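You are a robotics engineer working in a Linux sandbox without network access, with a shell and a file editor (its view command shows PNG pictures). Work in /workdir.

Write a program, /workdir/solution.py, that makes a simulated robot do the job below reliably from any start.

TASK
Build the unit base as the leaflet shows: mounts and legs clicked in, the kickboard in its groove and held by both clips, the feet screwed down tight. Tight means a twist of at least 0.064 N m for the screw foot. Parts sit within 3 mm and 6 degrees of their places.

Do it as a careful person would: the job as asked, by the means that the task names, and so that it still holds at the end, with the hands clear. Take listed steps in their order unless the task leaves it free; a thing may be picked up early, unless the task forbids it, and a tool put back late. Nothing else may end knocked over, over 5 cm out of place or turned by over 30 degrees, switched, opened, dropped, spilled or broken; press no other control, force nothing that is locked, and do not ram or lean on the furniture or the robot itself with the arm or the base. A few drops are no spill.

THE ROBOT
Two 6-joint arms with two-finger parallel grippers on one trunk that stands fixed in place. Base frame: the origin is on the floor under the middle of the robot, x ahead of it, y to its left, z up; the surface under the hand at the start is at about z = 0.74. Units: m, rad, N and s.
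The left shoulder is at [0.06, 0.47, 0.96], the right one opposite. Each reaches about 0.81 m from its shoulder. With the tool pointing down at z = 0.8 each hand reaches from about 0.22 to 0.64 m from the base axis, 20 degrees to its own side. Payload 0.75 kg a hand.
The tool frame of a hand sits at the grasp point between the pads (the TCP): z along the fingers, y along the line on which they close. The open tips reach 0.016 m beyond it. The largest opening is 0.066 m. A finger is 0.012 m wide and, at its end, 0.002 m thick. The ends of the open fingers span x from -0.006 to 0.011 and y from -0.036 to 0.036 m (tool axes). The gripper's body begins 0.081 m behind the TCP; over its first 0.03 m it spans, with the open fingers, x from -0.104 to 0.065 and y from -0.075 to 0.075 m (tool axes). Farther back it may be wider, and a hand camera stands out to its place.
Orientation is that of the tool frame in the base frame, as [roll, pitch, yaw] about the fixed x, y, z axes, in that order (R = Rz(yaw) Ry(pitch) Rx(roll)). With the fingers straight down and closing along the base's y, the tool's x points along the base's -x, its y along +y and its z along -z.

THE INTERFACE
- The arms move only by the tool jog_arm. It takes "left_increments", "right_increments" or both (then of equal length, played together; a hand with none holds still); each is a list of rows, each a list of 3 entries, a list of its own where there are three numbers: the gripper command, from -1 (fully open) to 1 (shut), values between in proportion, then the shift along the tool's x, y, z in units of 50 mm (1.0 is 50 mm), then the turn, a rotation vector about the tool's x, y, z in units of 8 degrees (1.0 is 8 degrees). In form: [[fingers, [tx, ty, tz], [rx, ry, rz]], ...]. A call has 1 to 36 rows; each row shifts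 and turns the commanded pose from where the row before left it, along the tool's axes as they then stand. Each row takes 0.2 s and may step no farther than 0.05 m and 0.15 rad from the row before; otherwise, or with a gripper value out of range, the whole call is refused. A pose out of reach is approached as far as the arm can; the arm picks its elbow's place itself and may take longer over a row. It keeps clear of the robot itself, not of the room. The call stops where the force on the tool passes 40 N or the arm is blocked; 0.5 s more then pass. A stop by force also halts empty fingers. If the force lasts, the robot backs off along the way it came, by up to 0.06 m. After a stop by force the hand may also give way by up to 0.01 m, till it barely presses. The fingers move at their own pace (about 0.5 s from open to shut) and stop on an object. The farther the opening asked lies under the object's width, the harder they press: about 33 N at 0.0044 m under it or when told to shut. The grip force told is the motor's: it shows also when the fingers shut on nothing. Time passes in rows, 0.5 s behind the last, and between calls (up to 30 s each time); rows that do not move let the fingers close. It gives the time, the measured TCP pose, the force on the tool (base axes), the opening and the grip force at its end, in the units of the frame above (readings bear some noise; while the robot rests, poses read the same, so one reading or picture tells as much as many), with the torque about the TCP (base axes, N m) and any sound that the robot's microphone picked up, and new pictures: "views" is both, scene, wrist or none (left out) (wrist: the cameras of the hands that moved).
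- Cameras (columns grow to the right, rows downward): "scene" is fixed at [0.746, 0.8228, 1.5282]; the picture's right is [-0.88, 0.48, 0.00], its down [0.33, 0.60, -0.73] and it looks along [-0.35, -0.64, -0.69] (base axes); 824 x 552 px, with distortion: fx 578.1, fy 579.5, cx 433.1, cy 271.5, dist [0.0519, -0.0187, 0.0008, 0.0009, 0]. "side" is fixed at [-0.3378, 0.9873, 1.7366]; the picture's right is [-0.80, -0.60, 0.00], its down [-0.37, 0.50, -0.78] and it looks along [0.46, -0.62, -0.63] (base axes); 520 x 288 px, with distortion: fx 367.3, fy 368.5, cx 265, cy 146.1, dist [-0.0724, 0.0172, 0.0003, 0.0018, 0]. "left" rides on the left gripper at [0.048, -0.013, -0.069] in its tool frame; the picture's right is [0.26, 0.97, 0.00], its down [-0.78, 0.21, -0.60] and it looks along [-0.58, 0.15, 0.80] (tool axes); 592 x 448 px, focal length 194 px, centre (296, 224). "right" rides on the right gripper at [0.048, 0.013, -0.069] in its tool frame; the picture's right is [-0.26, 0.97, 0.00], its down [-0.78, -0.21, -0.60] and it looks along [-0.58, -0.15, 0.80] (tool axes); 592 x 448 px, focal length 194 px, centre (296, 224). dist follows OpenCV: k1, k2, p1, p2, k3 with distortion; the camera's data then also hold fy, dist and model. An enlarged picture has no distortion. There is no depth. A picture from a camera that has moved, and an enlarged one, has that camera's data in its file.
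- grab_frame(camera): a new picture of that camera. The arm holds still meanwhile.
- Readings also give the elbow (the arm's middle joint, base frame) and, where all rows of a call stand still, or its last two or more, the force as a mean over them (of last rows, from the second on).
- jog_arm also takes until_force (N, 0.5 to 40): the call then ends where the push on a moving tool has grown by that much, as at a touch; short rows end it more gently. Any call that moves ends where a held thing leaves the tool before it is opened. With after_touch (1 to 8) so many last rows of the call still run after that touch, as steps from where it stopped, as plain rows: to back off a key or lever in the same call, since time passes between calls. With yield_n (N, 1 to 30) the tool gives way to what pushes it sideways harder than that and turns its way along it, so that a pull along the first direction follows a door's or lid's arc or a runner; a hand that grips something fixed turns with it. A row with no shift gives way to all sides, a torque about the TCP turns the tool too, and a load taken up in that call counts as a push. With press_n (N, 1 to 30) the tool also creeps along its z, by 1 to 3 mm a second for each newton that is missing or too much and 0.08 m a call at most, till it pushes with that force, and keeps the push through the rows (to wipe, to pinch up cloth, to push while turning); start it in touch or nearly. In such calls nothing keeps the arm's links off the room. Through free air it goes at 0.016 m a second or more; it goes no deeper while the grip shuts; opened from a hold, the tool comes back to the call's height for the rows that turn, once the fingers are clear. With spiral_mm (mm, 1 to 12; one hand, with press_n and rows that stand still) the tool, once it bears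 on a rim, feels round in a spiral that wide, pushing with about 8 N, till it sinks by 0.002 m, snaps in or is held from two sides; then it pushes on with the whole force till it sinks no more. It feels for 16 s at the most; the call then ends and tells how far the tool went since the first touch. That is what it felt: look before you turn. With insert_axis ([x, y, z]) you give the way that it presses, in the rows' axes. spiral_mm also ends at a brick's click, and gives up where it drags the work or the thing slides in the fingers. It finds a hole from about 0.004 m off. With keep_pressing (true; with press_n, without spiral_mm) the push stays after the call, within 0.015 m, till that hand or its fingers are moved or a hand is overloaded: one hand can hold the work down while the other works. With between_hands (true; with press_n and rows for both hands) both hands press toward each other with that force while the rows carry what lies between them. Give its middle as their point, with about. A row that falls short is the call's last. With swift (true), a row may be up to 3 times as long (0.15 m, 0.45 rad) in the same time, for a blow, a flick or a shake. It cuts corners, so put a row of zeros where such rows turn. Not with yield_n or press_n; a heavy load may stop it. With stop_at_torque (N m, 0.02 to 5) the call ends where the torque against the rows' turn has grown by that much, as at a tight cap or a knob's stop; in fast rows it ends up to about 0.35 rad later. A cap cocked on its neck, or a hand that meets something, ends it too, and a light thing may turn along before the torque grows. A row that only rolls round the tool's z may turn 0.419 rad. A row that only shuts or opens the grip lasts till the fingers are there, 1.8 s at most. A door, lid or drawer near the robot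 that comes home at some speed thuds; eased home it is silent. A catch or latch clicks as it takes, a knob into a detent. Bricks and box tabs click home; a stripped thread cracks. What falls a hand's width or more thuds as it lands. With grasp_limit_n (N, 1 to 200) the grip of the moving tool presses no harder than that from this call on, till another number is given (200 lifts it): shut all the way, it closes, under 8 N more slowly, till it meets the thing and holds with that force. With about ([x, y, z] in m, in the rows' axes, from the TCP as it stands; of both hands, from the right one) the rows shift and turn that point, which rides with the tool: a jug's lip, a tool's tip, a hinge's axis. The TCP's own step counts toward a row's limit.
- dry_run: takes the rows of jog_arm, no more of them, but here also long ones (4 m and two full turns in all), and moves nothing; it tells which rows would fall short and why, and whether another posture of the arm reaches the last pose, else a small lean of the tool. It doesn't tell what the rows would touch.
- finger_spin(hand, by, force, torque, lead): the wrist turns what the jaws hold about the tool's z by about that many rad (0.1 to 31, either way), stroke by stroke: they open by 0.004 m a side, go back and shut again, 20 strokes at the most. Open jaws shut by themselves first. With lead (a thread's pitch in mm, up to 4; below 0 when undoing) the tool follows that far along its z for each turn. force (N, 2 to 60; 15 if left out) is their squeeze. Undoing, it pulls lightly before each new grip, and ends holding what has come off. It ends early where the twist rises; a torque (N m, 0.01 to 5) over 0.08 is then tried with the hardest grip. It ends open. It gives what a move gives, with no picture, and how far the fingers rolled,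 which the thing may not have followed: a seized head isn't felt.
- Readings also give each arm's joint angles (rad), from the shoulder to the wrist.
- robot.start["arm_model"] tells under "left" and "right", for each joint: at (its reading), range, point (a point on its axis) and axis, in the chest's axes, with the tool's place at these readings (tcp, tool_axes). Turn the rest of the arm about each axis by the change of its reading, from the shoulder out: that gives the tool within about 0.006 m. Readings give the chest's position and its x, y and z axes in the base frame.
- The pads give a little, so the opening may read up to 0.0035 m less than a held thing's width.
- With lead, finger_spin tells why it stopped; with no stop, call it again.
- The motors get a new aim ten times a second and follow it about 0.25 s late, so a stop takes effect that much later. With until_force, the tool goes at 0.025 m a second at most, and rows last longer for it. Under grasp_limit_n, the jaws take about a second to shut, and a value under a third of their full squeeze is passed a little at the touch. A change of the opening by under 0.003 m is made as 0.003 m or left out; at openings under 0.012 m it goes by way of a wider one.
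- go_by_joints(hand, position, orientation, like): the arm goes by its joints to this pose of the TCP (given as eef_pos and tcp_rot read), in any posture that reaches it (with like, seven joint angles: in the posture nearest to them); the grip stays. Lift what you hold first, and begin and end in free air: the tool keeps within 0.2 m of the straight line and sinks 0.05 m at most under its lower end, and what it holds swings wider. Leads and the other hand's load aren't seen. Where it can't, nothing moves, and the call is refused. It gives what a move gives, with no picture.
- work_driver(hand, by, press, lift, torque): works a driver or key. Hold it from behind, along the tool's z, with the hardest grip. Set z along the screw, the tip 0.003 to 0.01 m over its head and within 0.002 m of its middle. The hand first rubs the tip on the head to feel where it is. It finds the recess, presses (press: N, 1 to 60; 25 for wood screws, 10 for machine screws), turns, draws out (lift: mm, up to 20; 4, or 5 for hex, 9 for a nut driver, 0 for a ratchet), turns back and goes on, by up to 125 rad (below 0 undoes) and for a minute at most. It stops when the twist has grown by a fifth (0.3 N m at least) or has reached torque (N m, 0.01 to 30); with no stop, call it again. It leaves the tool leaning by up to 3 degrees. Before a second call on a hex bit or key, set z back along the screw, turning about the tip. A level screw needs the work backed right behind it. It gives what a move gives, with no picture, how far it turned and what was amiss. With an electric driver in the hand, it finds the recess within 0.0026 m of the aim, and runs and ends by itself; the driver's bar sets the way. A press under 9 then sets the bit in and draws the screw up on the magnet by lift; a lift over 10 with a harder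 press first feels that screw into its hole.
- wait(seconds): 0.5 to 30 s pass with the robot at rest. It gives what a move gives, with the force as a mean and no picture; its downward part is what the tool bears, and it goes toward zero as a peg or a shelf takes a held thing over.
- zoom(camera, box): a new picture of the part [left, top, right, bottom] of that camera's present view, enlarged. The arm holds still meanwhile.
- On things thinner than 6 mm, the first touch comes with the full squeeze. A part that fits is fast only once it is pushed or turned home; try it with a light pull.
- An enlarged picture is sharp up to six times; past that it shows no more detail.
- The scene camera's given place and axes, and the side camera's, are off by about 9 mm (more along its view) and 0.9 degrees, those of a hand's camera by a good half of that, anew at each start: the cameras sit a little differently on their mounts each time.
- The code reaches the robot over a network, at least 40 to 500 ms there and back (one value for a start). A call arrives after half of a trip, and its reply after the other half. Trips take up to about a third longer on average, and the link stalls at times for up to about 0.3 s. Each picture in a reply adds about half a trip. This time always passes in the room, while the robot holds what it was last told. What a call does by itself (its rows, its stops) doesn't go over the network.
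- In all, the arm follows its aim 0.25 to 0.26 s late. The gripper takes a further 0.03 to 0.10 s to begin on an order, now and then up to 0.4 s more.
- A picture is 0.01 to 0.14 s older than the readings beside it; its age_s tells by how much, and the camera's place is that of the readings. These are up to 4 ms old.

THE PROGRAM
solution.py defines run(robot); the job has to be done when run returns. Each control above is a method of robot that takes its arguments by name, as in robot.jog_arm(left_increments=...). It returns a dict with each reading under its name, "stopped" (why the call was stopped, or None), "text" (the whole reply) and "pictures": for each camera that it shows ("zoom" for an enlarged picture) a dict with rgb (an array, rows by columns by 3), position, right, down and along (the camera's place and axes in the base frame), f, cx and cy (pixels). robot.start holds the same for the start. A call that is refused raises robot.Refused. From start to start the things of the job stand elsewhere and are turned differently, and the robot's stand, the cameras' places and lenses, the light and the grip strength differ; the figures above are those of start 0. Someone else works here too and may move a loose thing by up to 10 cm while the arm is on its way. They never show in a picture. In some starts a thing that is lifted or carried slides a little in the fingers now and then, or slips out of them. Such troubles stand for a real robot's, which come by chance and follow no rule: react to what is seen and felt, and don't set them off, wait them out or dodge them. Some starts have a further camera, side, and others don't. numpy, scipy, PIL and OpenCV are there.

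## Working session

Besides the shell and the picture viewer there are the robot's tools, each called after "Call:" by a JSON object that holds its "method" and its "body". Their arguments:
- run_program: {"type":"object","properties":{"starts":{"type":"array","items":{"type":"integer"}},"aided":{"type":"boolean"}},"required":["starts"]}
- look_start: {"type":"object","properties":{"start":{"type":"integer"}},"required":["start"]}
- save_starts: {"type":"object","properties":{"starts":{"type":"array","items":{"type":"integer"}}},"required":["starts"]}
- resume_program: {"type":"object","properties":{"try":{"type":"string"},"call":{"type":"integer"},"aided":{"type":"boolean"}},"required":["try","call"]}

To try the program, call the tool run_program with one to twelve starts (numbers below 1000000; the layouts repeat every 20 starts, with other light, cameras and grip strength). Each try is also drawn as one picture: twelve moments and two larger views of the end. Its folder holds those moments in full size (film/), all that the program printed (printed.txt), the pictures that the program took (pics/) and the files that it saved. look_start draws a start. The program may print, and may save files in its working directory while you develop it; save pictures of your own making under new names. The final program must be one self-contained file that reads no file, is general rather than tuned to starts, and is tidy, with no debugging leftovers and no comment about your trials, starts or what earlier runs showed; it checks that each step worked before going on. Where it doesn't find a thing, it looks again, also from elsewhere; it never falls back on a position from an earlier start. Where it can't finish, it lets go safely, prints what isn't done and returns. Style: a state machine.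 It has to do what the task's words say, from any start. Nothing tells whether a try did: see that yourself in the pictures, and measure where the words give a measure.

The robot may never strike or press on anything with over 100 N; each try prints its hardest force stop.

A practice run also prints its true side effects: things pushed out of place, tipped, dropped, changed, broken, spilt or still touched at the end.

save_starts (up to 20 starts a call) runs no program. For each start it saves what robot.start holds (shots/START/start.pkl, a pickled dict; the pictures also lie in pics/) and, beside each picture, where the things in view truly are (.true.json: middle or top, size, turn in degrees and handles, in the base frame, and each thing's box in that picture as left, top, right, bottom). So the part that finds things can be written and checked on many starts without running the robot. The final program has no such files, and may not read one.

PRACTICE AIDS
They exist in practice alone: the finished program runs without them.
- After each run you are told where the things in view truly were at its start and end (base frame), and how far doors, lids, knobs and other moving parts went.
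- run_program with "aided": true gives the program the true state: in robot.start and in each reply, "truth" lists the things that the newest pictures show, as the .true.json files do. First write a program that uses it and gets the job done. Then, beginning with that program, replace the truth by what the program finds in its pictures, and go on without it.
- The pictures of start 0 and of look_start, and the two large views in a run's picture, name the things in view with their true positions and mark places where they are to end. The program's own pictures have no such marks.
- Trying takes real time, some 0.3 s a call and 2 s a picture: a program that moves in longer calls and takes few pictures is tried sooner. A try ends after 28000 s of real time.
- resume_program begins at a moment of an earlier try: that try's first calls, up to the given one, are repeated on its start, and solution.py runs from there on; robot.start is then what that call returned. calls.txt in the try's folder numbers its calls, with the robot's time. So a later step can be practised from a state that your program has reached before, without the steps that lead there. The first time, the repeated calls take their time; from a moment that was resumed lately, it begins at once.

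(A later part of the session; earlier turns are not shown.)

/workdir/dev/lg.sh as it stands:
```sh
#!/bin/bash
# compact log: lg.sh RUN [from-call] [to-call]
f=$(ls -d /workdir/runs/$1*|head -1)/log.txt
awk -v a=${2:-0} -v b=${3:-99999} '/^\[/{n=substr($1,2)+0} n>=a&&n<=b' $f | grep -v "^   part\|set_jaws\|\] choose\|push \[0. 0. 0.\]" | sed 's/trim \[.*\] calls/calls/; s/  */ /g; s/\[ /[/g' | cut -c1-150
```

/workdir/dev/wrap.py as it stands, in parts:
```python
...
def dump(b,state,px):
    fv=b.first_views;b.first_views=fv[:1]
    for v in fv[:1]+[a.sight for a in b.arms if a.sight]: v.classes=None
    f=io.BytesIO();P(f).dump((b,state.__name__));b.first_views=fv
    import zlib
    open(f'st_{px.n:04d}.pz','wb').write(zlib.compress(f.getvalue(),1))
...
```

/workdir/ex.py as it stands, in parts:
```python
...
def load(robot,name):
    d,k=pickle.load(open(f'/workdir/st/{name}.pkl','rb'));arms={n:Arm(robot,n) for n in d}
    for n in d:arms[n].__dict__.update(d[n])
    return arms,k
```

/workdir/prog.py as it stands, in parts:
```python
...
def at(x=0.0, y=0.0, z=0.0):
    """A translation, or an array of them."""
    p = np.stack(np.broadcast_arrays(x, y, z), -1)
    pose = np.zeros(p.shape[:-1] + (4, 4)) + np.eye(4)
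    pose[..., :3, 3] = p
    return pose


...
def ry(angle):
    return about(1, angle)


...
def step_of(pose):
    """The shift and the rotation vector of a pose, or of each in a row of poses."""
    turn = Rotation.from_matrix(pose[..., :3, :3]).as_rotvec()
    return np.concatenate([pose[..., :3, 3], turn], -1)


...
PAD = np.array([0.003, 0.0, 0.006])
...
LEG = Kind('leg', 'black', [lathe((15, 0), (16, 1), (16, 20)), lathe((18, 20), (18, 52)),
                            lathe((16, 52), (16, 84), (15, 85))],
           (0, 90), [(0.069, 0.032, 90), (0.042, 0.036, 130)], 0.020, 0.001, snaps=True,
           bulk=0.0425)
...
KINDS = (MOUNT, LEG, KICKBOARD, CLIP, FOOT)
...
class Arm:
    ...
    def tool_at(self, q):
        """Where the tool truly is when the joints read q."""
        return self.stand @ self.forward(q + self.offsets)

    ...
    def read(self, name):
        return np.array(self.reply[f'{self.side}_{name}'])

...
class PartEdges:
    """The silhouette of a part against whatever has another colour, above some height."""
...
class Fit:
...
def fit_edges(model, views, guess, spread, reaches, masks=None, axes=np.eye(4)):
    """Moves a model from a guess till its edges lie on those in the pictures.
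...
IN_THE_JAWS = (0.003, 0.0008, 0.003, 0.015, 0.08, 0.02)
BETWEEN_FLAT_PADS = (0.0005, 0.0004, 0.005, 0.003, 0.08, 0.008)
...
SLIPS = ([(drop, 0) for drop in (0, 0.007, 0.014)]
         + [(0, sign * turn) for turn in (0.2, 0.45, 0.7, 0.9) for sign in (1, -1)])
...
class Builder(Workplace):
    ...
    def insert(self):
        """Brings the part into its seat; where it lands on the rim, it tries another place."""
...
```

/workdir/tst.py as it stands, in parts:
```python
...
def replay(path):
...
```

View /workdir/v/a.png

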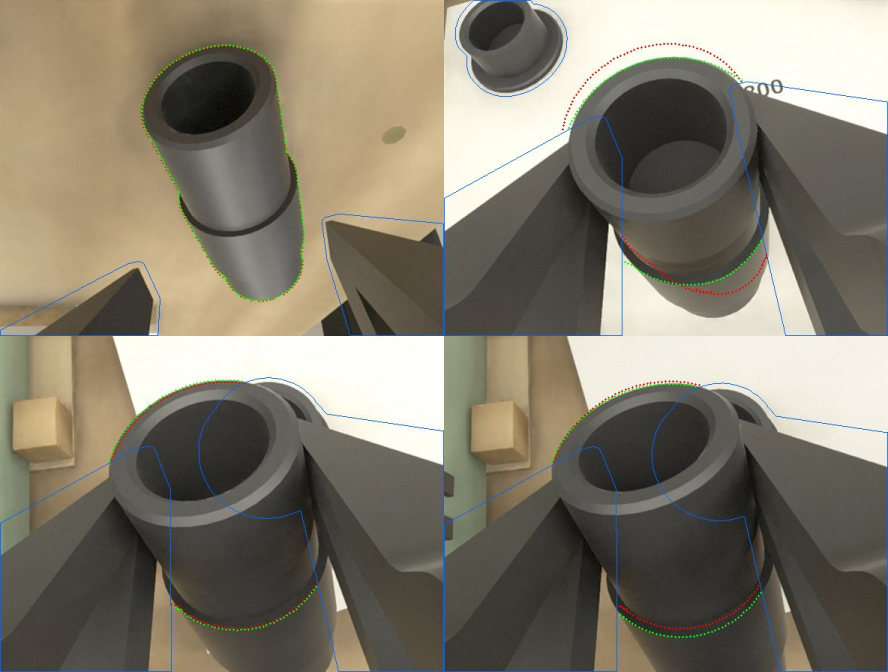

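```bash
cd /workdir && ls dev; cat src/f_find.py | sed -n 1,75p; for r in runs/0{3,4}*; do n=$(ls $r 2>/dev/null| grep -c "carry_leg.pk"); [ $n -gt 0 ] && echo -n "$(basename $r):$n "; done
```

```text
__pycache__
cal.pkl
cal1.py
cal2.py
cal3.py
cal4.py
cal5.py
cal6.py
cfg.json
cls.py
col.pkl
col.py
col2.py
cp.py
det.py
e1.py
e2.py
e3.py
e4.py
e40.py
e41.py
e42.py
ed.py
exp.py
far.py
far2.py
ft1.py
ft2.py
ft3.py
ft4.py
h1.py
h2.py
h3.py
kb.py
kbt.py
kput.py
leaf.py
lg.sh
map.py
mem.py
mos.py
pic.py
plan.py
posts.py
rail.py
route.py
route2.py
s12.py
s12b.py
shares.py
solution_wrapper.py
st.py
stand.py
stand2.py
stress.py
stress2.py
strip.py
sum.sh
sv.py
sv2.py
sv3.py
tip.py
w0.pkl
w101.pkl
w102.pkl
w106.pkl
w109.pkl
w110.pkl
w111.pkl
w112.pkl
w113.pkl
w114.pkl
w118.pkl
w119.pkl
wrap.py


# ---------------------------------------------------------------------------- finding things

VOXEL = 2 * CELL
LEVELS = TABLE + VOXEL * (np.arange(36) + 0.5)
COLOURS = ('black', 'grey', 'orange', 'green', 'pale')
AT_REST = (0.01, 0.01, 0.004, 0.004, 0.004, 0.3)


def carve(views, floor):
    """How surely each voxel over the table is filled with each colour, or is bare."""
    votes = np.zeros((len(LEVELS), *GRID[::2, ::2].shape[:2], len(COLOURS) + 1), np.float32)
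    for view in views:
        board = view.likeness('white') * view.cover([place(floor, FLOOR_BLOCK)])
        image = np.dstack([view.likeness(colour) * (1 - board) for colour in COLOURS]
                          + [view.likeness('wood') + board]) * (1 - view.hidden[..., None])
        for level, height in enumerate(LEVELS):
            points = level_points(height)
            distance = norm(points - spot(view.camera), axis=-1)
            weight = view.shows(points, view.hidden) * np.minimum(0.3 / distance, 1) ** 4
            votes[level] += sample(image, view.pixels(points)) * weight[..., None]
    bare, other = votes[..., -1], votes[..., :4].sum(-1)
    filled = {colour: votes[..., k] / (0.7 * votes[..., k] + 0.3 * np.maximum(other, votes[..., 4])
                                       + 2 * bare + 0.15) for k, colour in enumerate(COLOURS)}
    return filled | {'bare': bare / (votes.sum(-1) + 0.02)}


def fine(cells):
    """A map of voxel columns on the finer grid."""
    return cells.repeat(2, 0).repeat(2, 1)


def find_table(filled):
    """The grid cells of the table top, as far as it was seen."""
    wood = cv2.morphologyEx(np.uint8(filled['bare'][0] > 0.6), cv2.MORPH_OPEN, np.ones((9, 9)))
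    return footprint(GRID[fine(wood) > 0])


def find_leaflet(filled, table):
    """Heights over the large pale thing on the table: a tent that rises from its near edge."""
    pale = (filled['pale'][0] > 0.4) & ndimage.binary_erosion(table[::2, ::2], iterations=4)
    base = fine(cv2.morphologyEx(np.uint8(pale), cv2.MORPH_OPEN, np.ones((13, 13)))) > 0
    if not base.any():
        return np.zeros(GRID_SHAPE)
    depth = CELL * np.cumsum(grown(np.uint8(footprint(GRID[base])), 4), 0, dtype=float)
    return np.minimum(TABLE + 2 * depth, 0.94)


def find_holders(views, filled, allowed):
    """The wooden blocks for mounts and feet: lighter than the table, or with mounts in them."""
    total, count = 0.0, 1e-3
    for view in views:
        bright = shades(view)[..., 2] - view.arm.wood[2]
        seen, shown = seen_from_above(view, np.dstack([bright, view.likeness('wood')]), 0.7565)
        distance = norm(level_points(TABLE) - spot(view.camera), axis=-1)
        weight = shown * (seen[..., 1] > 0.8) * (distance < 0.45)
        total, count = total + weight * seen[..., 0], count + weight
    wood, mounts = np.float32(count > 1.5), np.float32(filled['black'][6] > 0.4)
    cells = VOXEL * (np.stack(np.indices((57, 57)), -1) - 28)
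    yaws, scores = np.radians(np.arange(0, 90, 5)), []
    for yaw in yaws:
        local, sides = cells @ rz(yaw)[:2, :2], []
        for along, out in ((X, Y), (X, -Y), (Y, X), (Y, -X)):
            means = []
            for middle in (0.066, 0.086):
                strip = np.float32((abs(local @ along[:2]) < 0.07)
                                   & (abs(local @ out[:2] - middle) < 0.008))
                means.append(cv2.filter2D(np.float32(total / count * wood), -1, strip)
                             / (cv2.filter2D(wood, -1, strip) + 8))
            sides.append(np.tanh((means[0] - means[1]) / 0.3))
        holes = np.float32(norm(abs(local) - 0.043, axis=-1) < 0.018)
        taken = cv2.filter2D(mounts, -1, holes / holes.sum())
        scores.append((np.mean(sides, 0) + np.min(sides, 0)) / 2 + 0.7 * np.maximum(taken - 0.2, 0))
    known = cv2.blur(np.maximum(wood, grown(mounts, 1)), (27, 27)) > 0.65
031_start107:16 031_start108:20 031_start115:38 033_start123:15 033_start124:18 033_start125:18 033_start128:13 033_start136:19 033_start137:7 034_start121:28 034_start122:14 034_start126:16 034_start129:17 034_start131:16 034_start157:16 035_start130:14 035_start132:17 035_start133:14 035_start134:17 035_start138:13 035_start139:13 036_start140:16 036_start143:23 036_start144:19 036_start145:16 036_start148:17 037_start147:14 037_start149:15 037_start151:17 037_start156:17 037_start164:17 037_start175:12 039_start202:13 039_start210:5 039_start213:13 039_start214:17 039_start218:14 039_start219:13 040_start220:16 040_start223:21 040_start225:21 040_start228:17 040_start230:14 040_start231:21 045_start400:16 045_start412:17 045_start413:15 045_start414:16 045_start418:17 045_start433:13 
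```

```bash
cd /workdir && sed -n 75,125p src/f_find.py; cat dev/ft4.py; cat dev/shares.py | head -30; cat tst.py | head -30
```

```text
    known = cv2.blur(np.maximum(wood, grown(mounts, 1)), (27, 27)) > 0.65
    best = np.max(scores, 0) * known * allowed[::2, ::2]
    peaks = np.argwhere((best > 0.42) & (best == ndimage.maximum_filter(best, 55)))
    peaks = sorted(peaks, key=lambda peak: best[tuple(peak)])[-2:]
    return [place(at(*GRID[2 * row, 2 * column], TABLE)
                  @ rz(yaws[np.argmax(scores, 0)[row, column]]), HOLDER) for row, column in peaks]


def voxels_of(points):
    """Level, row and column of the voxels that hold some points."""
    cells = np.round((points - [*GRID_LOW, LEVELS[0]]) / VOXEL).astype(int)[..., [2, 0, 1]]
    return np.clip(cells, 0, [len(LEVELS) - 1, GRID_SHAPE[0] // 2 - 1, GRID_SHAPE[1] // 2 - 1])


def probes_of(kind):
    """Points within a part, and points in a shell around it."""
    low, high = kind.corners.min(0) - 0.012, kind.corners.max(0) + 0.012
    points = np.random.default_rng(0).uniform(low, high, (4000, 3))
    planes = [ConvexHull(piece).equations for piece in kind.pieces]
    outside = np.min([(points @ plane[:, :3].T + plane[:, 3]).max(1) for plane in planes], 0)
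    return points[outside < 0][:200], points[(outside > 0.004) & (outside < 0.011)][:200]


def proposals(kind, tilt, filled, allowed):
    """(score, pose) for the ways in which a part at some tilt fits the filled voxels."""
    places = GRID[::2, ::2][allowed[::2, ::2] & (filled[2:7].max(0) > 0.4)]
    places = np.concatenate([np.c_[places, np.full(len(places), z)] for z in (0.743, FLOOR_TOP)])
    turns = 1 if kind.round and tilt % 180 == 0 else 72 if kind is KICKBOARD else 18
    inner, shell = probes_of(kind)
    for yaw in np.arange(turns) * 2 * np.pi / turns:
        pose = kind.resting(tilt, yaw)
        inside, around = (filled[tuple(voxels_of(places[:, None] + place(pose, points)).T)]
                          for points in (inner, shell))
        scores = inside.mean(0) - 0.7 * around.mean(0)
        yield from zip(scores[scores > 0.17], at(*places[scores > 0.17].T) @ pose)


def unlike(kind, poses):
    """The first few poses that differ clearly from each other; a leg also end for end."""
    chosen, axis = [], 2 if kind.round else 1
    for pose in poses[:300]:
        if all(pose[:3, axis] @ other[:3, axis] < 0.85 or abs(pose - other)[2, 3] > 0.01
               for other in chosen):
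            chosen += [pose, pose @ kind.flip] if kind is LEG else [pose]
    return chosen[:10 if kind is CLIP else 4]


def masks_for(kind, pose, views, others):
    """For each view, the pixels in which other things hide a part or look like it."""
    solids = [(solid, other.colour == kind.colour or k >= len(other.pieces))
              for other, where in others for k, solid in enumerate(solids_of(other, where))]
import sys; sys.path.insert(0,'/workdir')
from dev.ft3 import *
OPT.update(k=5,white=0)
S=load('check_foot',1);s=run(S);ims=[]
print(np.sort(s)[:12])
for i in np.argsort(s)[:4]:
    k,a,v,g,sp,r,ms,ax,p=S[i];m=PartEdges(k,a);f=fit_edges(m,v,g,sp,r,ms,ax);print(p,f.share,step_of(inv(g)@f.pose)*1e3)
    for rr in [(4,2.5,1.5),(7,4,2.5,2.5,1.5,1.5)]:
        f2=fit_edges(m,v,g,sp,rr,ms,ax);print('   ',rr,f2.share,step_of(inv(g)@f2.pose)*1e3)
    im=draw(v[0],m,g,None,(0,0,255),ms[0]);im=draw(v[0],m,f.pose,im,(0,255,0),ms[0])
    ims.append(np.vstack([cv2.resize(im,(444,336)),cv2.resize(np.dstack([np.uint8(m.likeness[v[0]]*255)]*3),(444,336))]))
cv2.imwrite('v/a.png',np.hstack(ims))
import sys,glob,re,collections,numpy as np
D=collections.defaultdict(dict)
for f in sum([glob.glob(f'/workdir/runs/{r}*/log.txt') for r in sys.argv[1:]],[]):
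    for l in open(f):
        m=re.match(r'\s+fit f(\d+)_\d+_(\w+)_(\w+) (\d+) ([\d.]+)',l)
        if m:
            k=(f[14:26],m[1]);d=D[m[2],m[3]];d[k]=max(d.get(k,(0,0)),(float(m[5]),int(m[4])))
for key in sorted(D):
    if key[1]=='floor': continue
    v=sorted((s,n,k[0][-3:]+':'+k[1]) for k,(s,n) in D[key].items())
    print(*key,len(v),'median %.2f'%v[len(v)//2][0],'min n',min(x[1] for x in v),' '.join('%.2f/%d@%s'%x for x in v[:3]))
from prog import *
import pickle,time,lay
np.set_printoptions(precision=2,suppress=True,linewidth=170)
class R:pass
def start(s):
    r=R();r.start=pickle.load(open(f'/workdir/shots/{s}/start.pkl','rb'));return r
def draw(v,model,T,im=None,col=(0,255,0),hidden=None):
    if im is None:
        im=np.ascontiguousarray(255*(v.rgb[:,:,::-1]/255)**.8).astype(np.uint8);cv2.drawContours(im,cv2.findContours(v.hidden if hidden is None else hidden,1,1)[0],-1,(255,100,0),1)
    if model is not None:
        for u in model.outline(v,T,v.hidden if hidden is None else hidden)[1]:cv2.circle(im,tuple(np.round(u).astype(int)),1,col,-1)
    return im
def survey(n):
    import glob
    p=sorted(glob.glob(f'/workdir/runs/*_start{n}/survey.pkl'))[-1][:-11];s=int(p.split('start')[-1]);d=pickle.load(open(p+'/survey.pkl','rb'))
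    b=Builder(start(s%20));b.floor=d['floor'];arms={a.side:a for a in b.arms}
    for n,a in arms.items():a.__dict__.update(d['arms'][n])
    vs=[]
    for e in d['views']:
        v=View.__new__(View);v.__dict__.update(e);v.rgb=e['rgb'].astype(np.uint8);v.arm=arms[e['side']];v.size=np.array(v.rgb.shape[1::-1]);v.update();vs.append(v)
    return b,vs,s
KN={'leg mount':MOUNT,'unit leg':LEG,'kickboard':KICKBOARD,'kickboard clip':CLIP,'screw foot':FOOT}
ALL=[0,101,102,106,109,110,111,112,113,114,118,119]
def true_parts(s,floor=None):
    T=lay.truth(s%20);f=[t for t in T if t['name']=='unit floor'][0];out=[]
    F=at(*f['centre'][:2],FLOOR_TOP)@rz(np.radians(f['yaw']));C=np.eye(4) if floor is None else floor@inv(F)
    for t in T:
        k=KN.get(t['name'])
        if k is None: continue
        P=at(*t['centre'])@rz(np.radians(t['yaw']))
```

```bash
cd /workdir && sed -n 125,160p src/f_find.py; cat dev/ft3.py dev/ft2.py | cut -c1-260
```

```text
              for other, where in others for k, solid in enumerate(solids_of(other, where))]
    masks = []
    for view in views:
        eye = spot(view.camera)
        cover = view.cover(solid for solid, alike in solids if alike
                           or norm(solid.mean(0) - eye) < norm(spot(pose, kind.middle) - eye))
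        masks.append(view.hidden | grown(cover, 1 + 0.006 * view.f))
    return masks


def fit_part(kind, guess, views, others, spread, above=0.0, axes=np.eye(4)):
    return fit_edges(PartEdges(kind, above), views, guess, spread, (7, 4, 2.5, 1.5),
                     masks_for(kind, guess, views, others), axes)


def fit_resting(kind, guess, views, others, support, spread=AT_REST):
    """Fits a part that rests on something; the fit is void where it would float or be sunk."""
    under = support[footprint(place(guess, kind.corners))]
    fit = fit_part(kind, guess, views, others, spread, np.median(under) - 0.002)
    lowest = place(fit.pose, kind.corners)[:, 2].min()
    highest = under.max() + (0.011 if kind is MOUNT else 0.0065)
    solid = FLOOR_TOP if kind is FOOT and under.min() > FLOOR_TOP - 0.0005 else TABLE
    return fit if solid - 0.006 < lowest < highest else Fit(guess)


def merit(kind, fit):
    """Ranks fits. A foot's stem is seldom seen, so a foot is rather taken to stand on it."""
    return fit.matched * fit.share * (1.3 if kind is FOOT and tilt_of(fit.pose) < 1.2 else 1.0)


def turn_rails(pose, views):
    """The kickboard's pose, turned so that its rails lie on the side where dark is seen."""
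    def darkness(pose):
        faces = place(pose, block((-108, -92, 92, 108), [15], (52, 64, 76)))
        return np.median([0] + [sample(view.likeness('black'), view.pixels(faces)[None]).mean()
                                for view in views if view.shows(faces, view.hidden).mean() > 0.4
import sys; sys.path.insert(0,'/workdir')
from dev.ft1 import *
NEW=replace(FOOT,pieces=[FOOT.pieces[0],lathe((23.6,20),(24.6,21),(24.6,35),(23.6,36))])
OPT=dict(k=0,white=1)
def own(view, colour, body, hidden):
    likeness = view.likeness(colour)
    inside, around = (body > 0) & (hidden == 0), (grown(body, 30) > body) & (hidden == 0)
    bare = view.likeness('wood') + view.likeness('white')*(colour!='grey' or OPT['white'])
    if min(inside.sum(), around.sum()) < 3000 or bare[inside].mean() > 0.6:
        return likeness
    bins = shades(view) @ [[7, 20, 30], [0, 0, -30], [0, -20, 0]] + [-12, 8, 10]
    bins = np.clip(bins, 0, 31).astype(int) @ [1024, 32, 1]
    inner, outer = (ndimage.gaussian_filter(np.bincount(bins[region], minlength=32 ** 3).reshape(32, 32, 32) / region.sum(), 0.7).ravel()[bins] for region in (inside, around))
    return np.float32((inner + 2e-4 * likeness) / (inner + outer + 2e-4))
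prog.own_likeness=own
def search(self, view, pixels, normals, reach, hidden):
    offsets, line = across(pixels, normals, reach)
    slope = norm(slope_along(np.float32(view.rgb), offsets, line), axis=2)
    likeness = self.likeness[view]
    inner, outer = (sample(likeness, line + k * normals[:, None]) for k in (-2.5, 2.5))
    score = np.sqrt(slope) * inner * (1.15 - outer) * (sample(hidden, line) == 0)*(slope>OPT['k']*view.grain)
    shift, score = peak_along(offsets, slope, score)
    blends = (score <= 0.25) & (outer[:, len(offsets) // 2] > 0.5)
    return shift, score > 0.25, len(pixels) - 0.6 * blends.sum()
PartEdges.search=search
def load(pat,stride,least=0.4):
    out=[]
    for s,p in dataset(pat,stride=stride):
        if s<least: continue
        m,v,g,sp,r,ms,ax=replay(p)
        out.append((NEW if m.kind.name=='foot' else m.kind,m.above,v,g,sp,r,ms,ax,p[19:-3]))
    return out
def run(S):
    fs=[fit_edges(PartEdges(k,a),v,g,s,r,ms,ax) for k,a,v,g,s,r,ms,ax,_ in S]
    for e in S:
        for v in e[2]: v.classes=None
    return np.array([f.share for f in fs])
if __name__=='__main__':
    sets={n:load(n,st,l) for n,st,l in [('check_foot',1,.4),('examine_foot',4,.55),('tighten_foot',12,.4),('check_leg',5,.7),('check_mount',5,.7),('examine_leg',10,.7),('check_kickboard',3,.7),('check_clip',3,.7)]}
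    posts=[e for e in load('carry_leg',2) if len(e[0].pieces)>3 and e[1]>0.75];sets['post']=posts
    sets['NO foot']=[(NEW,g[2,3]+0.085,v,g@at(z=0.0765),IN_ITS_SEAT,r,[x.hidden for x in v],ax,p) for k,a,v,g,s,r,ms,ax,p in posts]
    sets['NO clip']=[(CLIP,0.758,v,g@at(z=0.052),IN_ITS_SEAT,r,[x.hidden for x in v],ax,p) for k,a,v,g,s,r,ms,ax,p in posts if len(k.pieces)==6]
    sets['NO leg']=[(LEG,0.783,v,g@at(z=0.015),IN_ITS_SEAT,r,[x.hidden for x in v],ax,p) for k,a,v,g,s,r,ms,ax,p in load('check_mount',4)]
    sets['NO post']=[(posts[-1][0],0.758,v,at(*g[:2,3],0.7625),ON_THE_FLOOR,r,ms,ax,p) for k,a,v,g,s,r,ms,ax,p in sets['tighten_foot']]
    for o in [(2,0),(2.5,0),(3.5,0)]:
        OPT.update(k=o[0],white=o[1]);print(o)
        for n,S in sets.items():
            s=run(S);i=np.argsort(-s if 'NO' in n else s)[:4];print('  ',n,len(S),'%.3f'%s.mean(),s[i].round(2),S[i[0]][-1][:14],S[i[1]][-1][:14])
import sys; sys.path.insert(0,'/workdir')
from dev.ft1 import *
last=[]
for d in sorted(glob.glob('/workdir/runs/03[4-6]_*')):
    L=open(d+'/log.txt').read()
    for m in re.finditer(r'stroke (\S+) True[^\n]*\n\s+fit (f\d+_\d+_tighten_foot)',L): last.append(d+'/'+m[2]+'.pk')
D=[replay(p) for p in last];C=[replay(p) for s,p in dataset('check_foot')];H=[replay(p) for s,p in dataset('carry_foot',stride=2)];print(len(D),len(C),len(H))
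for R,c in [(24.8,0),(24.6,1),(24.7,1),(24.8,1),(24.8,1.2)]:
    K=replace(FOOT,pieces=[FOOT.pieces[0],lathe((R-c,20),(R,20+c),(R,36-c),(R-c,36))]);t=''
    for S in (D,C,H):
        fs=[fit_edges(PartEdges(K,m.above),v,g,s,r,ms,ax) for m,v,g,s,r,ms,ax in S]
        sh=[f.share for f in fs];z=[f.pose[2,3]*1e3 for f in fs];t+=' | %.3f min %s'%(np.mean(sh),np.sort(sh)[:2].round(2))+(' z %.1f sd %.2f'%(np.median(z),np.std(z)) if S is not H else '')
    print(R,c,t)
```

```bash
cd /workdir && cat dev/ft1.py | cut -c1-300 | head -30
```

```text
import sys,glob,re; sys.path.insert(0,'/workdir')
from tst import *
import prog
def dataset(pat,runs=('034','035','036'),stride=1):
    out=[]
    for r in runs:
        for d in sorted(glob.glob(f'/workdir/runs/{r}_*')):
            best={}
            for m in re.finditer(r'fit (f(\d+)_\d+_(\w+)) (\d+) ([\d.]+)',open(d+'/log.txt').read()):
                if re.fullmatch(pat,m[3]): best[m[2]]=max(best.get(m[2],(0,0,'')),(float(m[5])*int(m[4]),float(m[5]),d+'/'+m[1]+'.pk'))
            out+=[v[1:] for v in best.values()]
    return out[::stride]
if __name__=='__main__':
    D=[replay(p) for s,p in dataset('examine_foot',stride=3) if s>0.55]
    print(len(D))
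    for R,ct,cb,z0 in [(24.8,0,0,20),(24.5,0,0,20),(24.5,1,1,20),(24.8,1,1,20),(24.6,1.5,1.5,20),(24.6,1,0,20),(24.6,1,1,21),(24.6,1,1,22),(24.3,1,1,20)]:
        K=replace(FOOT,pieces=[FOOT.pieces[0],lathe((R-cb,z0),(R,z0+cb),(R,36-ct),(R-ct,36))])
        fs=[fit_edges(PartEdges(K,m.above),v,g,s,r,ms,ax) for m,v,g,s,r,ms,ax in D]
        sh=[f.share for f in fs];print(R,ct,cb,z0,'share %.3f min %.2f'%(np.mean(sh),min(sh)),'z %.1f'%np.median([f.pose[2,3]*1e3 for f in fs]),'tilt %.1f'%np.median([np.degrees(tilt_of(f.pose)) for f in fs]))
```

```bash
cd /workdir && grep -n -A16 "def replay" tst.py | cut -c1-260
```

```text
36:def replay(path):
37-    n,vs,guess,spread,reaches,masks,axes,above=pickle.load(open(path,'rb'));views=[]
38-    for e in vs:
39-        a=Arm.__new__(Arm);a.__dict__.update(e['arm']);v=View.__new__(View);v.__dict__.update(e);v.arm=a;v.rgb=cv2.imdecode(e['rgb'],1);v.update();views.append(v)
40-    masks=masks and [np.unpackbits(m)[:v.size.prod()].reshape(v.size[::-1]) for m,v in zip(masks,views)]
41-    above,pieces=above if isinstance(above,tuple) else (above,None)
42-    k=n!='floor' and [k for k in KINDS if k.name==n][0]
43-    model=FLOOR_EDGES if n=='floor' else PartEdges(replace(k,pieces=pieces) if pieces and k is not KICKBOARD else k,above)
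44-    return model,views,guess,spread,reaches,masks,axes
```

```bash
cd /workdir && export OMP_NUM_THREADS=1 && cat > dev/hl.py <<'EOF'
import sys,glob,re; sys.path.insert(0,'/workdir')
from tst import *
import prog
def samples(kind='leg',runs=('033','034','035','036','037','039','040','045')):
    out=[]
    for r in runs:
        for d in sorted(glob.glob(f'/workdir/runs/{r}_*')):
            seen=set()
            for m in re.finditer(r'fit (f(\d+)_\d+_carry_%s) (\d+) ([\d.]+)'%kind,open(d+'/log.txt').read()):
                if m[2] in seen: continue
                seen.add(m[2]);p=d+'/'+m[1]+'.pk'
                e=pickle.load(open(p,'rb'))
                if np.allclose(e[3],IN_THE_JAWS) or np.allclose(e[3],BETWEEN_FLAT_PADS): out.append(p)
    return out
def fits(p,kind=LEG,slips=SLIPS,extra=()):
    m,v,g,s,r,ms,tool=replay(p);held=inv(tool)@g;out=[]
    for guess in [at(z=-drop)@tool@at(*PAD)@ry(turn)@at(*-PAD)@held for drop,turn in slips]+[g@e for e in extra]:
        out.append(fit_edges(PartEdges(kind,0),v,guess,s,r,ms,tool))
    return out,g,v,ms
if __name__=='__main__':
    S=samples();print(len(S));res={}
    for p in S:
        fs,g,v,ms=fits(p,extra=at(z=[-.008,.008,-.016]))
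        cur=Fit(g)
        for f in fs[:len(SLIPS)]:
            cur=max(cur,f,key=lambda f:f.share)
            if cur.share>.8: break
        alt=max(fs,key=lambda f:f.matched*f.share)
        d=step_of(inv(cur.pose)@alt.pose);d0=step_of(inv(g)@cur.pose);res[p]=(cur,alt)
        if norm(d[:3])>.003 or norm(d0[3:5])>.08 or cur.share<.85: print(p[14:-13],cur.matched,'%.2f'%cur.share,'moved',(d0[:3]*1e3).round(1),np.degrees(norm(d0[3:5])).round(1),'| alt',alt.matched,'%.2f'%alt.share,(d[:3]*1e3).round(1),np.degrees(norm(d[3:5])).round(1),flush=True)
    pickle.dump(res,open('dev/hl.pkl','wb'))
EOF
time python3 dev/hl.py
```

```text
436
033_start128/f0754_75 108 1.00 moved [  3.4 -10.3   1. ] 7.8 | alt 108 1.00 [0. 0. 0.] 0.0
034_start121/f0660_69 87 0.97 moved [  5.4 -53.9  26.8] 58.2 | alt 87 0.97 [ 0. -0.  0.] 0.0
034_start121/f0672_75 82 0.87 moved [  5.8 -53.5  26.8] 58.3 | alt 84 0.89 [-0. -0.  0.] 0.1
034_start121/f0683_81 89 0.95 moved [  5.9 -53.6  26.8] 58.2 | alt 90 0.97 [-0. -0. -0.] 0.0
034_start126/f0444_38 125 0.91 moved [ 2.8 -1.1  0.1] 2.5 | alt 129 0.95 [-0.6 -3.3  1.6] 3.5
035_start132/f0579_59 124 0.82 moved [-0.5  0.1  1.7] 2.1 | alt 157 0.96 [ 0.1  0.2 -3. ] 1.5
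036_start143/f0816_96 110 0.81 moved [-1.1 -0.7 -1.1] 0.7 | alt 117 0.83 [-0.2  0.8  0.8] 1.6
037_start156/f0471_45 122 0.81 moved [1.8 2.1 0.1] 2.1 | alt 144 0.96 [ 0.1  0.4 -0.2] 0.2
037_start164/f0740_85 131 0.92 moved [ 0.5 -4.3 -0.9] 8.0 | alt 135 0.94 [ 0.  0. -0.] 0.1
039_start202/f0598_57 130 0.85 moved [-0.4 -0.2  0.5] 0.8 | alt 131 0.87 [-0.   0.2  0.1] 0.3
039_start202/f0716_75 127 0.85 moved [-1.8  0.5 -0.4] 2.0 | alt 130 0.88 [0.2 0.5 0.5] 0.7
039_start214/f0657_70 68 0.93 moved [-2.1 -0.8  2. ] 4.0 | alt 75 1.00 [ 2.6  2.8 -2.5] 4.3
040_start223/f0641_69 111 0.80 moved [-4.2 -0.4 -1.9] 3.7 | alt 126 0.91 [-0.  -0.2 -0. ] 0.4
040_start225/f0640_61 57 0.98 moved [  7.2 -43.2   9.1] 37.7 | alt 60 0.98 [-0.1 -0.5  0.3] 0.4
040_start231/f0612_59 130 0.94 moved [ -4.1 -27.6   5. ] 35.5 | alt 130 0.94 [-0.  0.  0.] 0.0
045_start412/f0530_49 107 0.90 moved [-0.8 -1.4 -0.2] 1.7 | alt 115 0.98 [3.  3.  0.2] 3.2
045_start412/f0775_85 104 0.84 moved [-2.2 -1.9  1. ] 2.9 | alt 115 0.93 [ 0.1 -1.   0.9] 1.3
045_start418/f0580_54 98 0.95 moved [ 4.5 -5.4  6.3] 10.9 | alt 114 1.00 [-2.2 13.3 -6. ] 14.4
045_start418/f0585_55 92 0.98 moved [0.6 0.  0.3] 0.6 | alt 107 1.00 [-3.  13.3 -6.2] 14.6
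045_start418/f0599_58 91 0.98 moved [0.  0.2 0.3] 0.1 | alt 106 1.00 [-3.2 14.  -6.2] 15.4
045_start418/f0614_61 90 0.99 moved [-0.   0.2  0.4] 0.1 | alt 106 1.00 [-3.5 15.  -6. ] 16.4
045_start418/f0629_64 93 0.97 moved [-0.   0.2  0.3] 0.1 | alt 101 0.99 [-3.8 16.  -5.8] 17.4
045_start418/f0644_67 94 0.97 moved [-0.1  0.2  0.3] 0.1 | alt 97 1.00 [-3.9 16.8 -5.9] 18.3
real	3m22.185s
user	3m8.306s
sys	0m13.409s
```

```bash
cd /workdir && export OMP_NUM_THREADS=1 && cat > dev/hl2.py <<'EOF'
import sys; sys.path.insert(0,'/workdir')
from dev.hl import *
name=sys.argv[1];K=[k for k in KINDS if k.name==name][0]
S=samples(name);print(name,len(S));res={}
for p in S:
    m,v,g,s,r,ms,ax=replay(p);tool=v[0].arm.tool_at(v[0].q);held=inv(tool)@g
    guesses=[at(z=-drop)@tool@at(*PAD)@ry(turn)@at(*-PAD)@held for drop,turn in SLIPS]+[g@e for e in at(z=[-.008,.008])]+[tool@e@held for e in at(z=[-.006,.006])]+[tool@e@held for e in at(x=[-.006,.006])]
    fs=[fit_edges(PartEdges(K,0),v,x,s,r,ms,x if K is KICKBOARD else tool) for x in guesses]
    res[p]=(g,tool,[(f.pose,f.matched,f.expected) for f in fs])
pickle.dump(res,open(f'dev/hl_{name}.pkl','wb'))
EOF
(python3 dev/hl2.py leg; python3 dev/hl2.py clip; python3 dev/hl2.py kickboard) > /tmp/a1.txt 2>&1 &
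(python3 dev/hl2.py mount; python3 dev/hl2.py foot) > /tmp/a2.txt 2>&1 &
cat > dev/land.py <<'EOF'
import glob,re,collections,numpy as np
np.set_printoptions(precision=1,suppress=True,linewidth=200)
D=collections.defaultdict(list)
for f in sorted(glob.glob('/workdir/runs/03[3-9]*/log.txt')+glob.glob('/workdir/runs/04[05]*/log.txt')):
    kind=None;cur=None;L=open(f).read().splitlines();last=None
    for l in L:
        m=re.match(r'\[(\d+) .*?\] (\w+) ?(\w+)? ?(\w+)?',l)
        if m:
            if cur=='insert' and last: D[kind,'in' if m[2] in('press','hook_in') else 'out'].append((*last,f[14:26],m[1]))
            cur=m[2];last=None
            if cur=='carry': kind=m[4]
        m=re.match(r'\s+height (\S+) xy \[\s*(\S+)\s+(\S+?)\s*\]',l)
        if m: last=(float(m[1]),float(np.hypot(float(m[2]),float(m[3]))))
for k,v in sorted(D.items()):
    print(k,len(v));print('   heights',np.percentile([x[0] for x in v],[0,5,50,95,100]),'top',[(x[0],x[2][-3:],x[3]) for x in sorted(v)[::-1] if x[2][-3:]!='418'][:7])
    print('   lateral',np.percentile([x[1] for x in v],[0,5,50,95,100]),[(round(x[1],1),x[2][-3:],x[3]) for x in sorted(v,key=lambda x:-x[1])[:7]])
EOF
python3 dev/land.py; wait; cat /tmp/a1.txt /tmp/a2.txt
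```

```text
('clip', 'in') 87
   heights [20.1 21.9 23.5 25.8 28.1] top [(28.1, '213', '855'), (26.9, '413', '913'), (26.6, '144', '985'), (26.2, '145', '982'), (26.0, '133', '909'), (25.2, '225', '1113'), (25.1, '145', '1031')]
   lateral [0.1 0.2 0.7 1.8 2.2] [(2.2, '144', '985'), (2.2, '145', '982'), (2.1, '413', '962'), (1.9, '125', '967'), (1.8, '133', '951'), (1.8, '223', '989'), (1.7, '147', '1116')]
('clip', 'out') 1
   heights [32.6 32.6 32.6 32.6 32.6] top [(32.6, '125', '1015')]
   lateral [2.3 2.3 2.3 2.3 2.3] [(2.3, '125', '1015')]
('foot', 'in') 172
   heights [-1.5 -0.6  0.7  3.8  4.6] top [(4.6, '230', '1461'), (4.6, '129', '1473'), (4.6, '121', '1441'), (4.6, '132', '1680'), (4.3, '214', '1516'), (4.1, '123', '1148'), (3.9, '157', '1324')]
   lateral [0.  0.2 0.8 1.7 2.3] [(2.3, '143', '1614'), (2.3, '124', '1324'), (2.2, '144', '1479'), (1.8, '123', '1282'), (1.8, '157', '1324'), (1.8, '147', '1432'), (1.7, '131', '1211')]
('foot', 'out') 3
   heights [8.  8.1 9.2 9.2 9.2] top [(9.2, '214', '1653'), (9.2, '225', '1582'), (8.0, '136', '1439')]
   lateral [0.9 1.  1.4 1.5 1.6] [(1.6, '214', '1653'), (1.4, '136', '1439'), (0.9, '225', '1582')]
('leg', 'in') 186
   heights [0.2 0.6 1.2 3.9 6. ] top [(6.0, '151', '503'), (6.0, '144', '649'), (6.0, '134', '403'), (5.5, '175', '659'), (5.2, '124', '684'), (4.4, '143', '858'), (4.2, '214', '405')]
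   lateral [0.1 0.2 0.7 3.9 9.8] [(9.8, '418', '750'), (5.7, '151', '503'), (5.0, '414', '417'), (4.9, '144', '649'), (4.8, '175', '659'), (4.3, '143', '858'), (4.2, '413', '498')]
('leg', 'out') 13
   heights [ 6.1  6.6 25.7 27.1 27.3] top [(21.2, '164', '490'), (21.0, '143', '632'), (6.1, '413', '438')]
   lateral [0.9 1.  2.3 6.7 7.5] [(7.5, '418', '735'), (6.2, '418', '721'), (5.7, '413', '438'), (4.5, '418', '699'), (2.5, '418', '624'), (2.3, '418', '594'), (2.3, '418', '639')]
('mount', 'in') 189
   heights [0.6 0.8 1.6 2.9 4.6] top [(4.6, '143', '334'), (4.4, '231', '395'), (4.3, '231', '342'), (3.9, '137', '249'), (3.4, '145', '190'), (3.3, '202', '298'), (3.1, '202', '381')]
   lateral [0.  0.2 0.6 2.9 4.2] [(4.2, '122', '420'), (4.0, '137', '299'), (4.0, '413', '262'), (3.4, '130', '458'), (3.3, '202', '298'), (3.1, '149', '348'), (3.0, '128', '198')]
('mount', 'out') 1
   heights [16.6 16.6 16.6 16.6 16.6] top [(16.6, '122', '409')]
   lateral [2.5 2.5 2.5 2.5 2.5] [(2.5, '122', '409')]
leg 436
clip 102
kickboard 48
mount 209
foot 199
```

```bash
cd /workdir && bash dev/lg.sh 045_start413 420 462 | cut -c1-140; bash dev/lg.sh 037_start151 490 512 | cut -c1-140;  bash dev/lg.sh 045_start414 405 426 | cut -c1-140; bash dev/lg.sh 034_start122 395 424 | cut -c1-140
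```

```text
[423 t758 r791 c76] carry right leg at [555. -231. 741.] tilt 0 lean 0/0 w 0.032 -> seat[100. 90. 4.]
 fit f0428_35_carry_leg 133 1.00 d [-0.3 0.2 1.5] [-0.5 -0.2 -0.1]
 fit f0429_36_carry_floor 192 1.00 d [-0. 0.3 -0. ] [-0. 0. -0.]
 fit f0430_37_carry_mount 185 1.00 d [0.1 0. -0.3] [0. 0. 0.]
[430 t766 r803 c76] insert 
 settle [0.25 -0.49 1.12] calls 3
 height 18.1 xy [-0.5 -0.9] F [-0.7 0.6 5.2]
 push [-0. -0. -9.] p [305.98 -60.03 842.96] F [0.5 1.6 2.4] calls 1
 height 11.8 xy [1.5 1.9] F [0.5 1.6 2.4]
 push [-0. -0. -9.] p [305.15 -62.03 837.27] F [-1. -0.6 5.3] calls 1
 height 6.1 xy [2.6 5. ] F [-1. -0.6 5.3]
 push [-0. -0. -9.] p [305.28 -62.12 837.22] F [-1. -1.3 10.3] calls 1
 height 6.1 xy [2.5 5.1] F [-1. -1.3 10.3]
[438 t780 r822 c76] carry right leg at [555. -231. 741.] tilt 0 lean 0/0 w 0.032 -> seat[100. 90. 4.]
 fit f0443_38_carry_leg 134 0.99 d [-0.2 -0.1 0.1] [1.5 -1.9 -0.1]
 fit f0444_39_carry_floor 188 1.00 d [0.1 -0.3 0.1] [-0. 0. 0.]
 fit f0445_40_carry_mount 175 1.00 d [0.1 -0. -0.2] [0. -0. 0.]
[445 t786 r831 c77] insert 
 settle [0.16 -0.57 0.77] calls 2
 height 1.2 xy [-0.1 -1.1] F [-1.1 0.4 5.8]
[450 t794 r842 c77] press 
 push [-0. -0. -12.] p [306.71 -57.84 832.03] F [-0.1 0.7 13.5] calls 1
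 * 452 ['heard: snap'] None
 push [-0. -0. -17.] p [306.71 -57.93 831.25] F [2.7 2.9 18.1] calls 1
[452 t796 r846 c77] release 
[456 t802 r852 c77] check 
 fit f0462_41_check_floor 177 0.99 d [-0.1 -0.2 -0.1] [-0.1 0. 0. ]
 fit f0462_42_check_leg 87 0.99 d [-0.1 -0.5 -0.2] [-0.3 0.1 -0.2]
[462 t808 r859 c78] examine right leg at [268. -219. 740.] tilt 0 lean 9/10 w 0.032 -> seat[-100. 90. 5.]
 fit f0471_43_examine_leg 349 0.98 d [-0.1 0.2 -0. ] [0.1 -0.1 -2.7]
 fit f0471_44_examine_leg 276 0.77 d [-0. 0.3 0. ] [-0.1 -0.1 -5.3]
[490 t925 r778 c104] carry right leg at [371. -250. 740.] tilt 0 lean 0/0 w 0.032 -> seat[100. -68. 5.]
 fit f0495_45_carry_leg 122 1.00 d [0.2 1.2 0.9] [0.4 -0.6 -0.2]
 fit f0496_46_carry_floor 245 1.00 d [-0.5 -0.7 -0.5] [0. -0. 0.1]
 fit f0497_47_carry_mount 122 0.98 d [-0.5 -0.1 0.1] [0.3 -0.6 -0. ]
[497 t933 r788 c104] insert 
 settle [0.46 -0.22 -1.12] calls 2
 height 18.8 xy [-0.8 -0.1] F [2.2 0.7 3.5]
 push [-0. -0. -9.] p [309.84 18.04 839.7 ] F [2.3 3.7 1.1] calls 1
 height 8.5 xy [4.1 -0.6] F [2.3 3.7 1.1]
 push [-0. -0. -9.] p [309.47 17.07 837.34] F [-1.7 -1.9 7. ] calls 1
 height 6.1 xy [5.5 -1.2] F [-1.7 -1.9 7. ]
 push [-0. -0. -9.] p [309.45 17.13 837.15] F [-2.3 -4.9 9.5] calls 1
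 height 6.0 xy [5.6 -1.2] F [-2.3 -4.9 9.5]
[503 t943 r799 c104] press 
 push [-0. -0. -12.] p [309.43 17.32 836.95] F [-2.3 -4.2 12.5] calls 1
 push [-0. -0. -17.] p [309.25 17.52 836.2 ] F [-2.2 -4.2 16.5] calls 1
 push [-0. -0. -22.] p [309.95 17.93 831.49] F [2.6 6.1 16.1] calls 1
 * 507 ['heard: snap'] None
 push [-0. -0. -26.] p [311.11 19.33 829.69] F [4.2 6.3 23.2] calls 1
[507 t948 r805 c104] release 
[511 t953 r810 c104] check 
 fit f0517_48_check_floor 185 0.98 d [0.6 -0.2 -0.5] [0. 0. 0.]
 fit f0517_49_check_leg 99 1.00 d [0.1 0.3 -0. ] [0. -0. 0.7]
[408 t846 r861 c65] insert 
 settle [1.3 1.6 2.26] calls 6
 height 17.0 xy [-1.4 2. ] F [-1. -2.9 10.9]
 push [-0. -0. -9.] p [393.17 23.86 833.83] F [-3.1 -4. 2. ] calls 1
 height 3.9 xy [4.2 -2.7] F [-3.1 -4. 2. ]
[417 t866 r883 c65] press 
 push [-0. -0. -12.] p [393.17 23.86 833.73] F [-0.1 -1.7 11.9] calls 1
 push [-0. -0. -17.] p [393.57 23.72 831. ] F [3.5 4.4 14.3] calls 1
 * 420 ['heard: snap'] None
 push [-0. -0. -22.] p [393.91 24.58 829.33] F [-0.1 -0.2 17.9] calls 1
[420 t870 r890 c65] release 
[424 t876 r896 c65] check 
 fit f0430_34_check_floor 172 1.00 d [1.2 -0.3 -0.3] [0. 0. 0.]
 fit f0430_35_check_leg 103 0.99 d [-0.1 0.4 -0.2] [0.1 0. -0.1]
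[409 t874 r736 c79] carry right mount at [268. 0. 740.] tilt 0 lean 19/19 w 0.041 -> seat[100. 90. -10.]
 fit f0414_28_carry_mount 170 0.95 d [1.7 -1.4 -6.2] [-1. -1. -0.]
 fit f0415_29_carry_floor 51 0.98 d [2.3 -5.4 0.4] [0. 0. -1.5]
[415 t881 r746 c79] insert 
 settle [-0.04 0.13 -0.33] calls 3
 height 9.9 xy [0.4 0.9] F [1. 1.8 5.2]
 push [-0. -0. -9.] p [563.95 -137.71 783.33] F [4.9 1.6 5. ] calls 1
 height 1.2 xy [2.6 -3.3] F [4.9 1.6 5. ]
[420 t892 r759 c80] press 
 push [-0. -0. -12.] p [564.11 -137.89 783.03] F [2.6 1.6 11. ] calls 1
 push [-0. -0. -17.] p [564.2 -138.02 782.82] F [6.1 3.8 16.4] calls 1
 * 423 ['heard: snap'] None
 push [-0. -0. -22.] p [564.23 -138.1 781.74] F [2.7 1.8 17.1] calls 1
[423 t897 r765 c80] release 
```

```bash
cd /workdir && export OMP_NUM_THREADS=1 && cat > dev/hl3.py <<'EOF'
import sys; sys.path.insert(0,'/workdir')
from tst import *
for name in ('leg','mount','foot','clip','kickboard'):
    K=[k for k in KINDS if k.name==name][0];print('==',name)
    for p,(g,tool,fs) in pickle.load(open(f'dev/hl_{name}.pkl','rb')).items():
        fs=[Fit(*f) for f in fs];cur=Fit(g)
        for f in fs[:11]:
            cur=max(cur,f,key=lambda f:f.share)
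            if cur.share>.8: break
        me=np.array([f.matched*f.share for f in fs]);alt=fs[me.argmax()]
        d=step_of(inv(cur.pose)@alt.pose)
        if norm(d[:3])>.0012 or norm(d[3:5])>.035:
            same=[i for i,f in enumerate(fs) if norm(step_of(inv(alt.pose)@f.pose)[:3])<.0012]
            print(p[18:-13-len(name)+3],cur.matched,'%.2f'%cur.share,'| alt',alt.matched,'%.2f'%alt.share,'gain %.2f'%(me.max()/max(cur.matched*cur.share,1)),(d[:3]*1e3).round(1),np.degrees(norm(d[3:5])).round(1),same)
EOF
python3 dev/hl3.py
```

```text
== leg
start126/f0444_38 125 0.91 | alt 129 0.95 gain 1.07 [-0.6 -3.3  1.6] 3.5 [3]
start157/f0510_45 142 0.87 | alt 161 0.94 gain 1.23 [ 0.1  0.3 -1.7] 0.6 [2, 3, 4, 5, 6, 11, 12, 15, 16]
start132/f0579_59 124 0.82 | alt 157 0.96 gain 1.49 [ 0.1  0.2 -3. ] 1.5 [1, 2, 3, 5, 11, 14, 16]
start214/f0657_70 68 0.93 | alt 75 1.00 gain 1.18 [ 2.6  2.8 -2.5] 4.3 [1, 4, 6, 13]
start228/f0375_30 133 0.92 | alt 136 0.93 gain 1.03 [-0.1 -0.6 -1.3] 1.7 [4, 6, 11, 13, 16]
start230/f0616_58 148 0.96 | alt 152 0.99 gain 1.06 [-1.5  1.   0.1] 1.4 [1, 2, 11, 15]
start412/f0530_49 107 0.90 | alt 117 0.99 gain 1.21 [3.  3.  0.2] 3.2 [4, 13]
start412/f0775_85 104 0.84 | alt 115 0.93 gain 1.22 [ 0.1 -1.   0.9] 1.3 [12]
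start418/f0580_54 98 0.95 | alt 114 1.00 gain 1.22 [-2.2 13.3 -6. ] 14.4 [4, 6, 13]
start418/f0585_55 92 0.98 | alt 107 1.00 gain 1.19 [-3.  13.3 -6.2] 14.6 [4, 6, 15]
start418/f0599_58 91 0.98 | alt 106 1.00 gain 1.19 [-3.2 14.  -6.2] 15.4 [4, 6]
start418/f0614_61 90 0.99 | alt 106 1.00 gain 1.19 [-3.5 15.  -6. ] 16.4 [4, 6]
start418/f0629_64 93 0.97 | alt 101 0.99 gain 1.11 [-3.8 16.  -5.8] 17.4 [4, 6]
start418/f0644_67 94 0.97 | alt 97 1.00 gain 1.06 [-3.9 16.8 -5.9] 18.3 [4, 6]
start418/f0726_83 87 0.91 | alt 106 0.94 gain 1.27 [ 0.  -1.1  0.6] 1.0 [3, 14, 15]
== mount
start123/f0232_10 152 0.98 | alt 154 0.99 gain 1.03 [ 0.8 -0.   0.4] 4.6 [0, 1, 3, 4, 5, 11, 12, 13, 14, 15, 16]
start128/f0240_11 152 0.99 | alt 153 1.00 gain 1.01 [-0.4 -0.5 -0.1] 2.4 [0, 3, 4, 7, 9, 12, 13, 15]
start137/f0189_04 159 1.00 | alt 161 1.00 gain 1.01 [-0.6 -0.  -0.1] 2.3 [0, 1, 2, 3, 4, 5, 7, 11, 12, 13, 14, 15, 16]
start121/f0276_16 154 0.99 | alt 155 1.00 gain 1.01 [-0.5 -0.2 -0.3] 3.1 [0, 1, 3, 4, 5, 11, 12, 13, 14, 15, 16]
start129/f0185_04 153 0.99 | alt 154 0.99 gain 1.01 [-0.5  0.4 -0.3] 3.6 [0, 1, 3, 4, 5, 7, 11, 12, 13, 14, 15, 16]
start131/f0288_14 151 0.97 | alt 154 0.99 gain 1.03 [-0.5  0.1 -0.3] 3.0 [0, 1, 3, 4, 5, 11, 12, 13, 14, 15, 16]
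start144/f0185_04 156 0.99 | alt 157 0.99 gain 1.01 [ 1.  -0.5  0.9] 5.5 [4]
start144/f0365_26 143 0.97 | alt 150 1.00 gain 1.08 [-0.4  0.1  0.5] 3.1 [0, 1, 3, 5, 7, 11, 12, 13, 14, 15, 16]
start202/f0376_26 159 0.95 | alt 167 1.00 gain 1.10 [-0.6  0.2  0.2] 4.3 [0, 1, 3, 4, 5, 7, 11, 13, 14, 16]
start210/f0325_20 148 0.97 | alt 151 1.00 gain 1.05 [-0.9 -0.1 -0.4] 5.1 [0, 2, 4, 7, 12, 13, 15]
start213/f0184_04 152 0.97 | alt 154 0.98 gain 1.03 [-0.8  0.1 -0.2] 4.4 [0, 1, 3, 4, 5, 11, 12, 13, 14, 15, 16]
start214/f0251_12 156 1.00 | alt 158 1.00 gain 1.01 [ 0.7 -0.2  0.5] 5.0 [0, 1, 2, 3, 4, 5, 7, 11, 12, 13, 14, 15, 16]
start225/f0187_04 153 0.97 | alt 157 0.99 gain 1.05 [-0.8 -0.1 -0.3] 4.5 [0, 1, 3, 4, 5, 7, 11, 12, 13, 14, 15, 16]
== foot
start124/f1179_36 138 0.88 | alt 146 0.92 gain 1.11 [-2.   0.4  1.1] 4.3 [3, 15]
start122/f1079_19 148 0.91 | alt 155 0.95 gain 1.10 [-1.1  0.4  0.6] 2.4 [3, 5, 12, 13]
start412/f1057_23 155 0.96 | alt 157 0.98 gain 1.04 [-1.1 -0.1  0.5] 2.3 [3, 5, 13]
start412/f1199_38 153 0.95 | alt 155 0.96 gain 1.02 [-1.3 -0.7  0.7] 3.2 [3, 5]
== clip
start136/f0923_05 174 0.86 | alt 200 1.00 gain 1.33 [-0.1 -1.2  1.4] 3.5 [3]
== kickboard
start128/f1105_16 109 0.99 | alt 110 1.00 gain 1.02 [-6.9  0.1  0.6] 0.8 [15]
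start122/f0839_90 107 0.99 | alt 113 0.97 gain 1.04 [ 5.3  0.4 13.8] 10.5 [5]
start140/f0942_02 101 1.00 | alt 112 1.00 gain 1.11 [-1.5  1.4 19.6] 6.2 [5]
start144/f0835_96 101 0.97 | alt 105 1.00 gain 1.07 [ 6.  0. -0.] 0.0 [15]
start164/f0844_99 108 0.95 | alt 114 0.97 gain 1.09 [-1.3  0.3 -1.4] 1.1 [1, 2, 11, 14]
start214/f0957_08 93 0.92 | alt 102 1.00 gain 1.19 [-1.8 -2.4  3.3] 1.3 [1, 2, 4, 6, 11, 14]
start223/f0877_01 106 0.97 | alt 108 1.00 gain 1.05 [ 6.1 -0.   0.1] 0.1 [15]
start225/f0912_01 99 0.99 | alt 100 1.00 gain 1.02 [ 1.8 -0.   0.4] 0.2 [4]
start230/f0875_92 94 0.86 | alt 101 0.94 gain 1.17 [-0.5  0.5  1.6] 1.4 [6, 8]
start400/f0872_97 90 1.00 | alt 92 1.00 gain 1.02 [-12.8   1.   20.5] 4.3 [7]
start412/f0909_01 109 0.98 | alt 111 1.00 gain 1.04 [ 6. -0.  0.] 0.0 [15]
```

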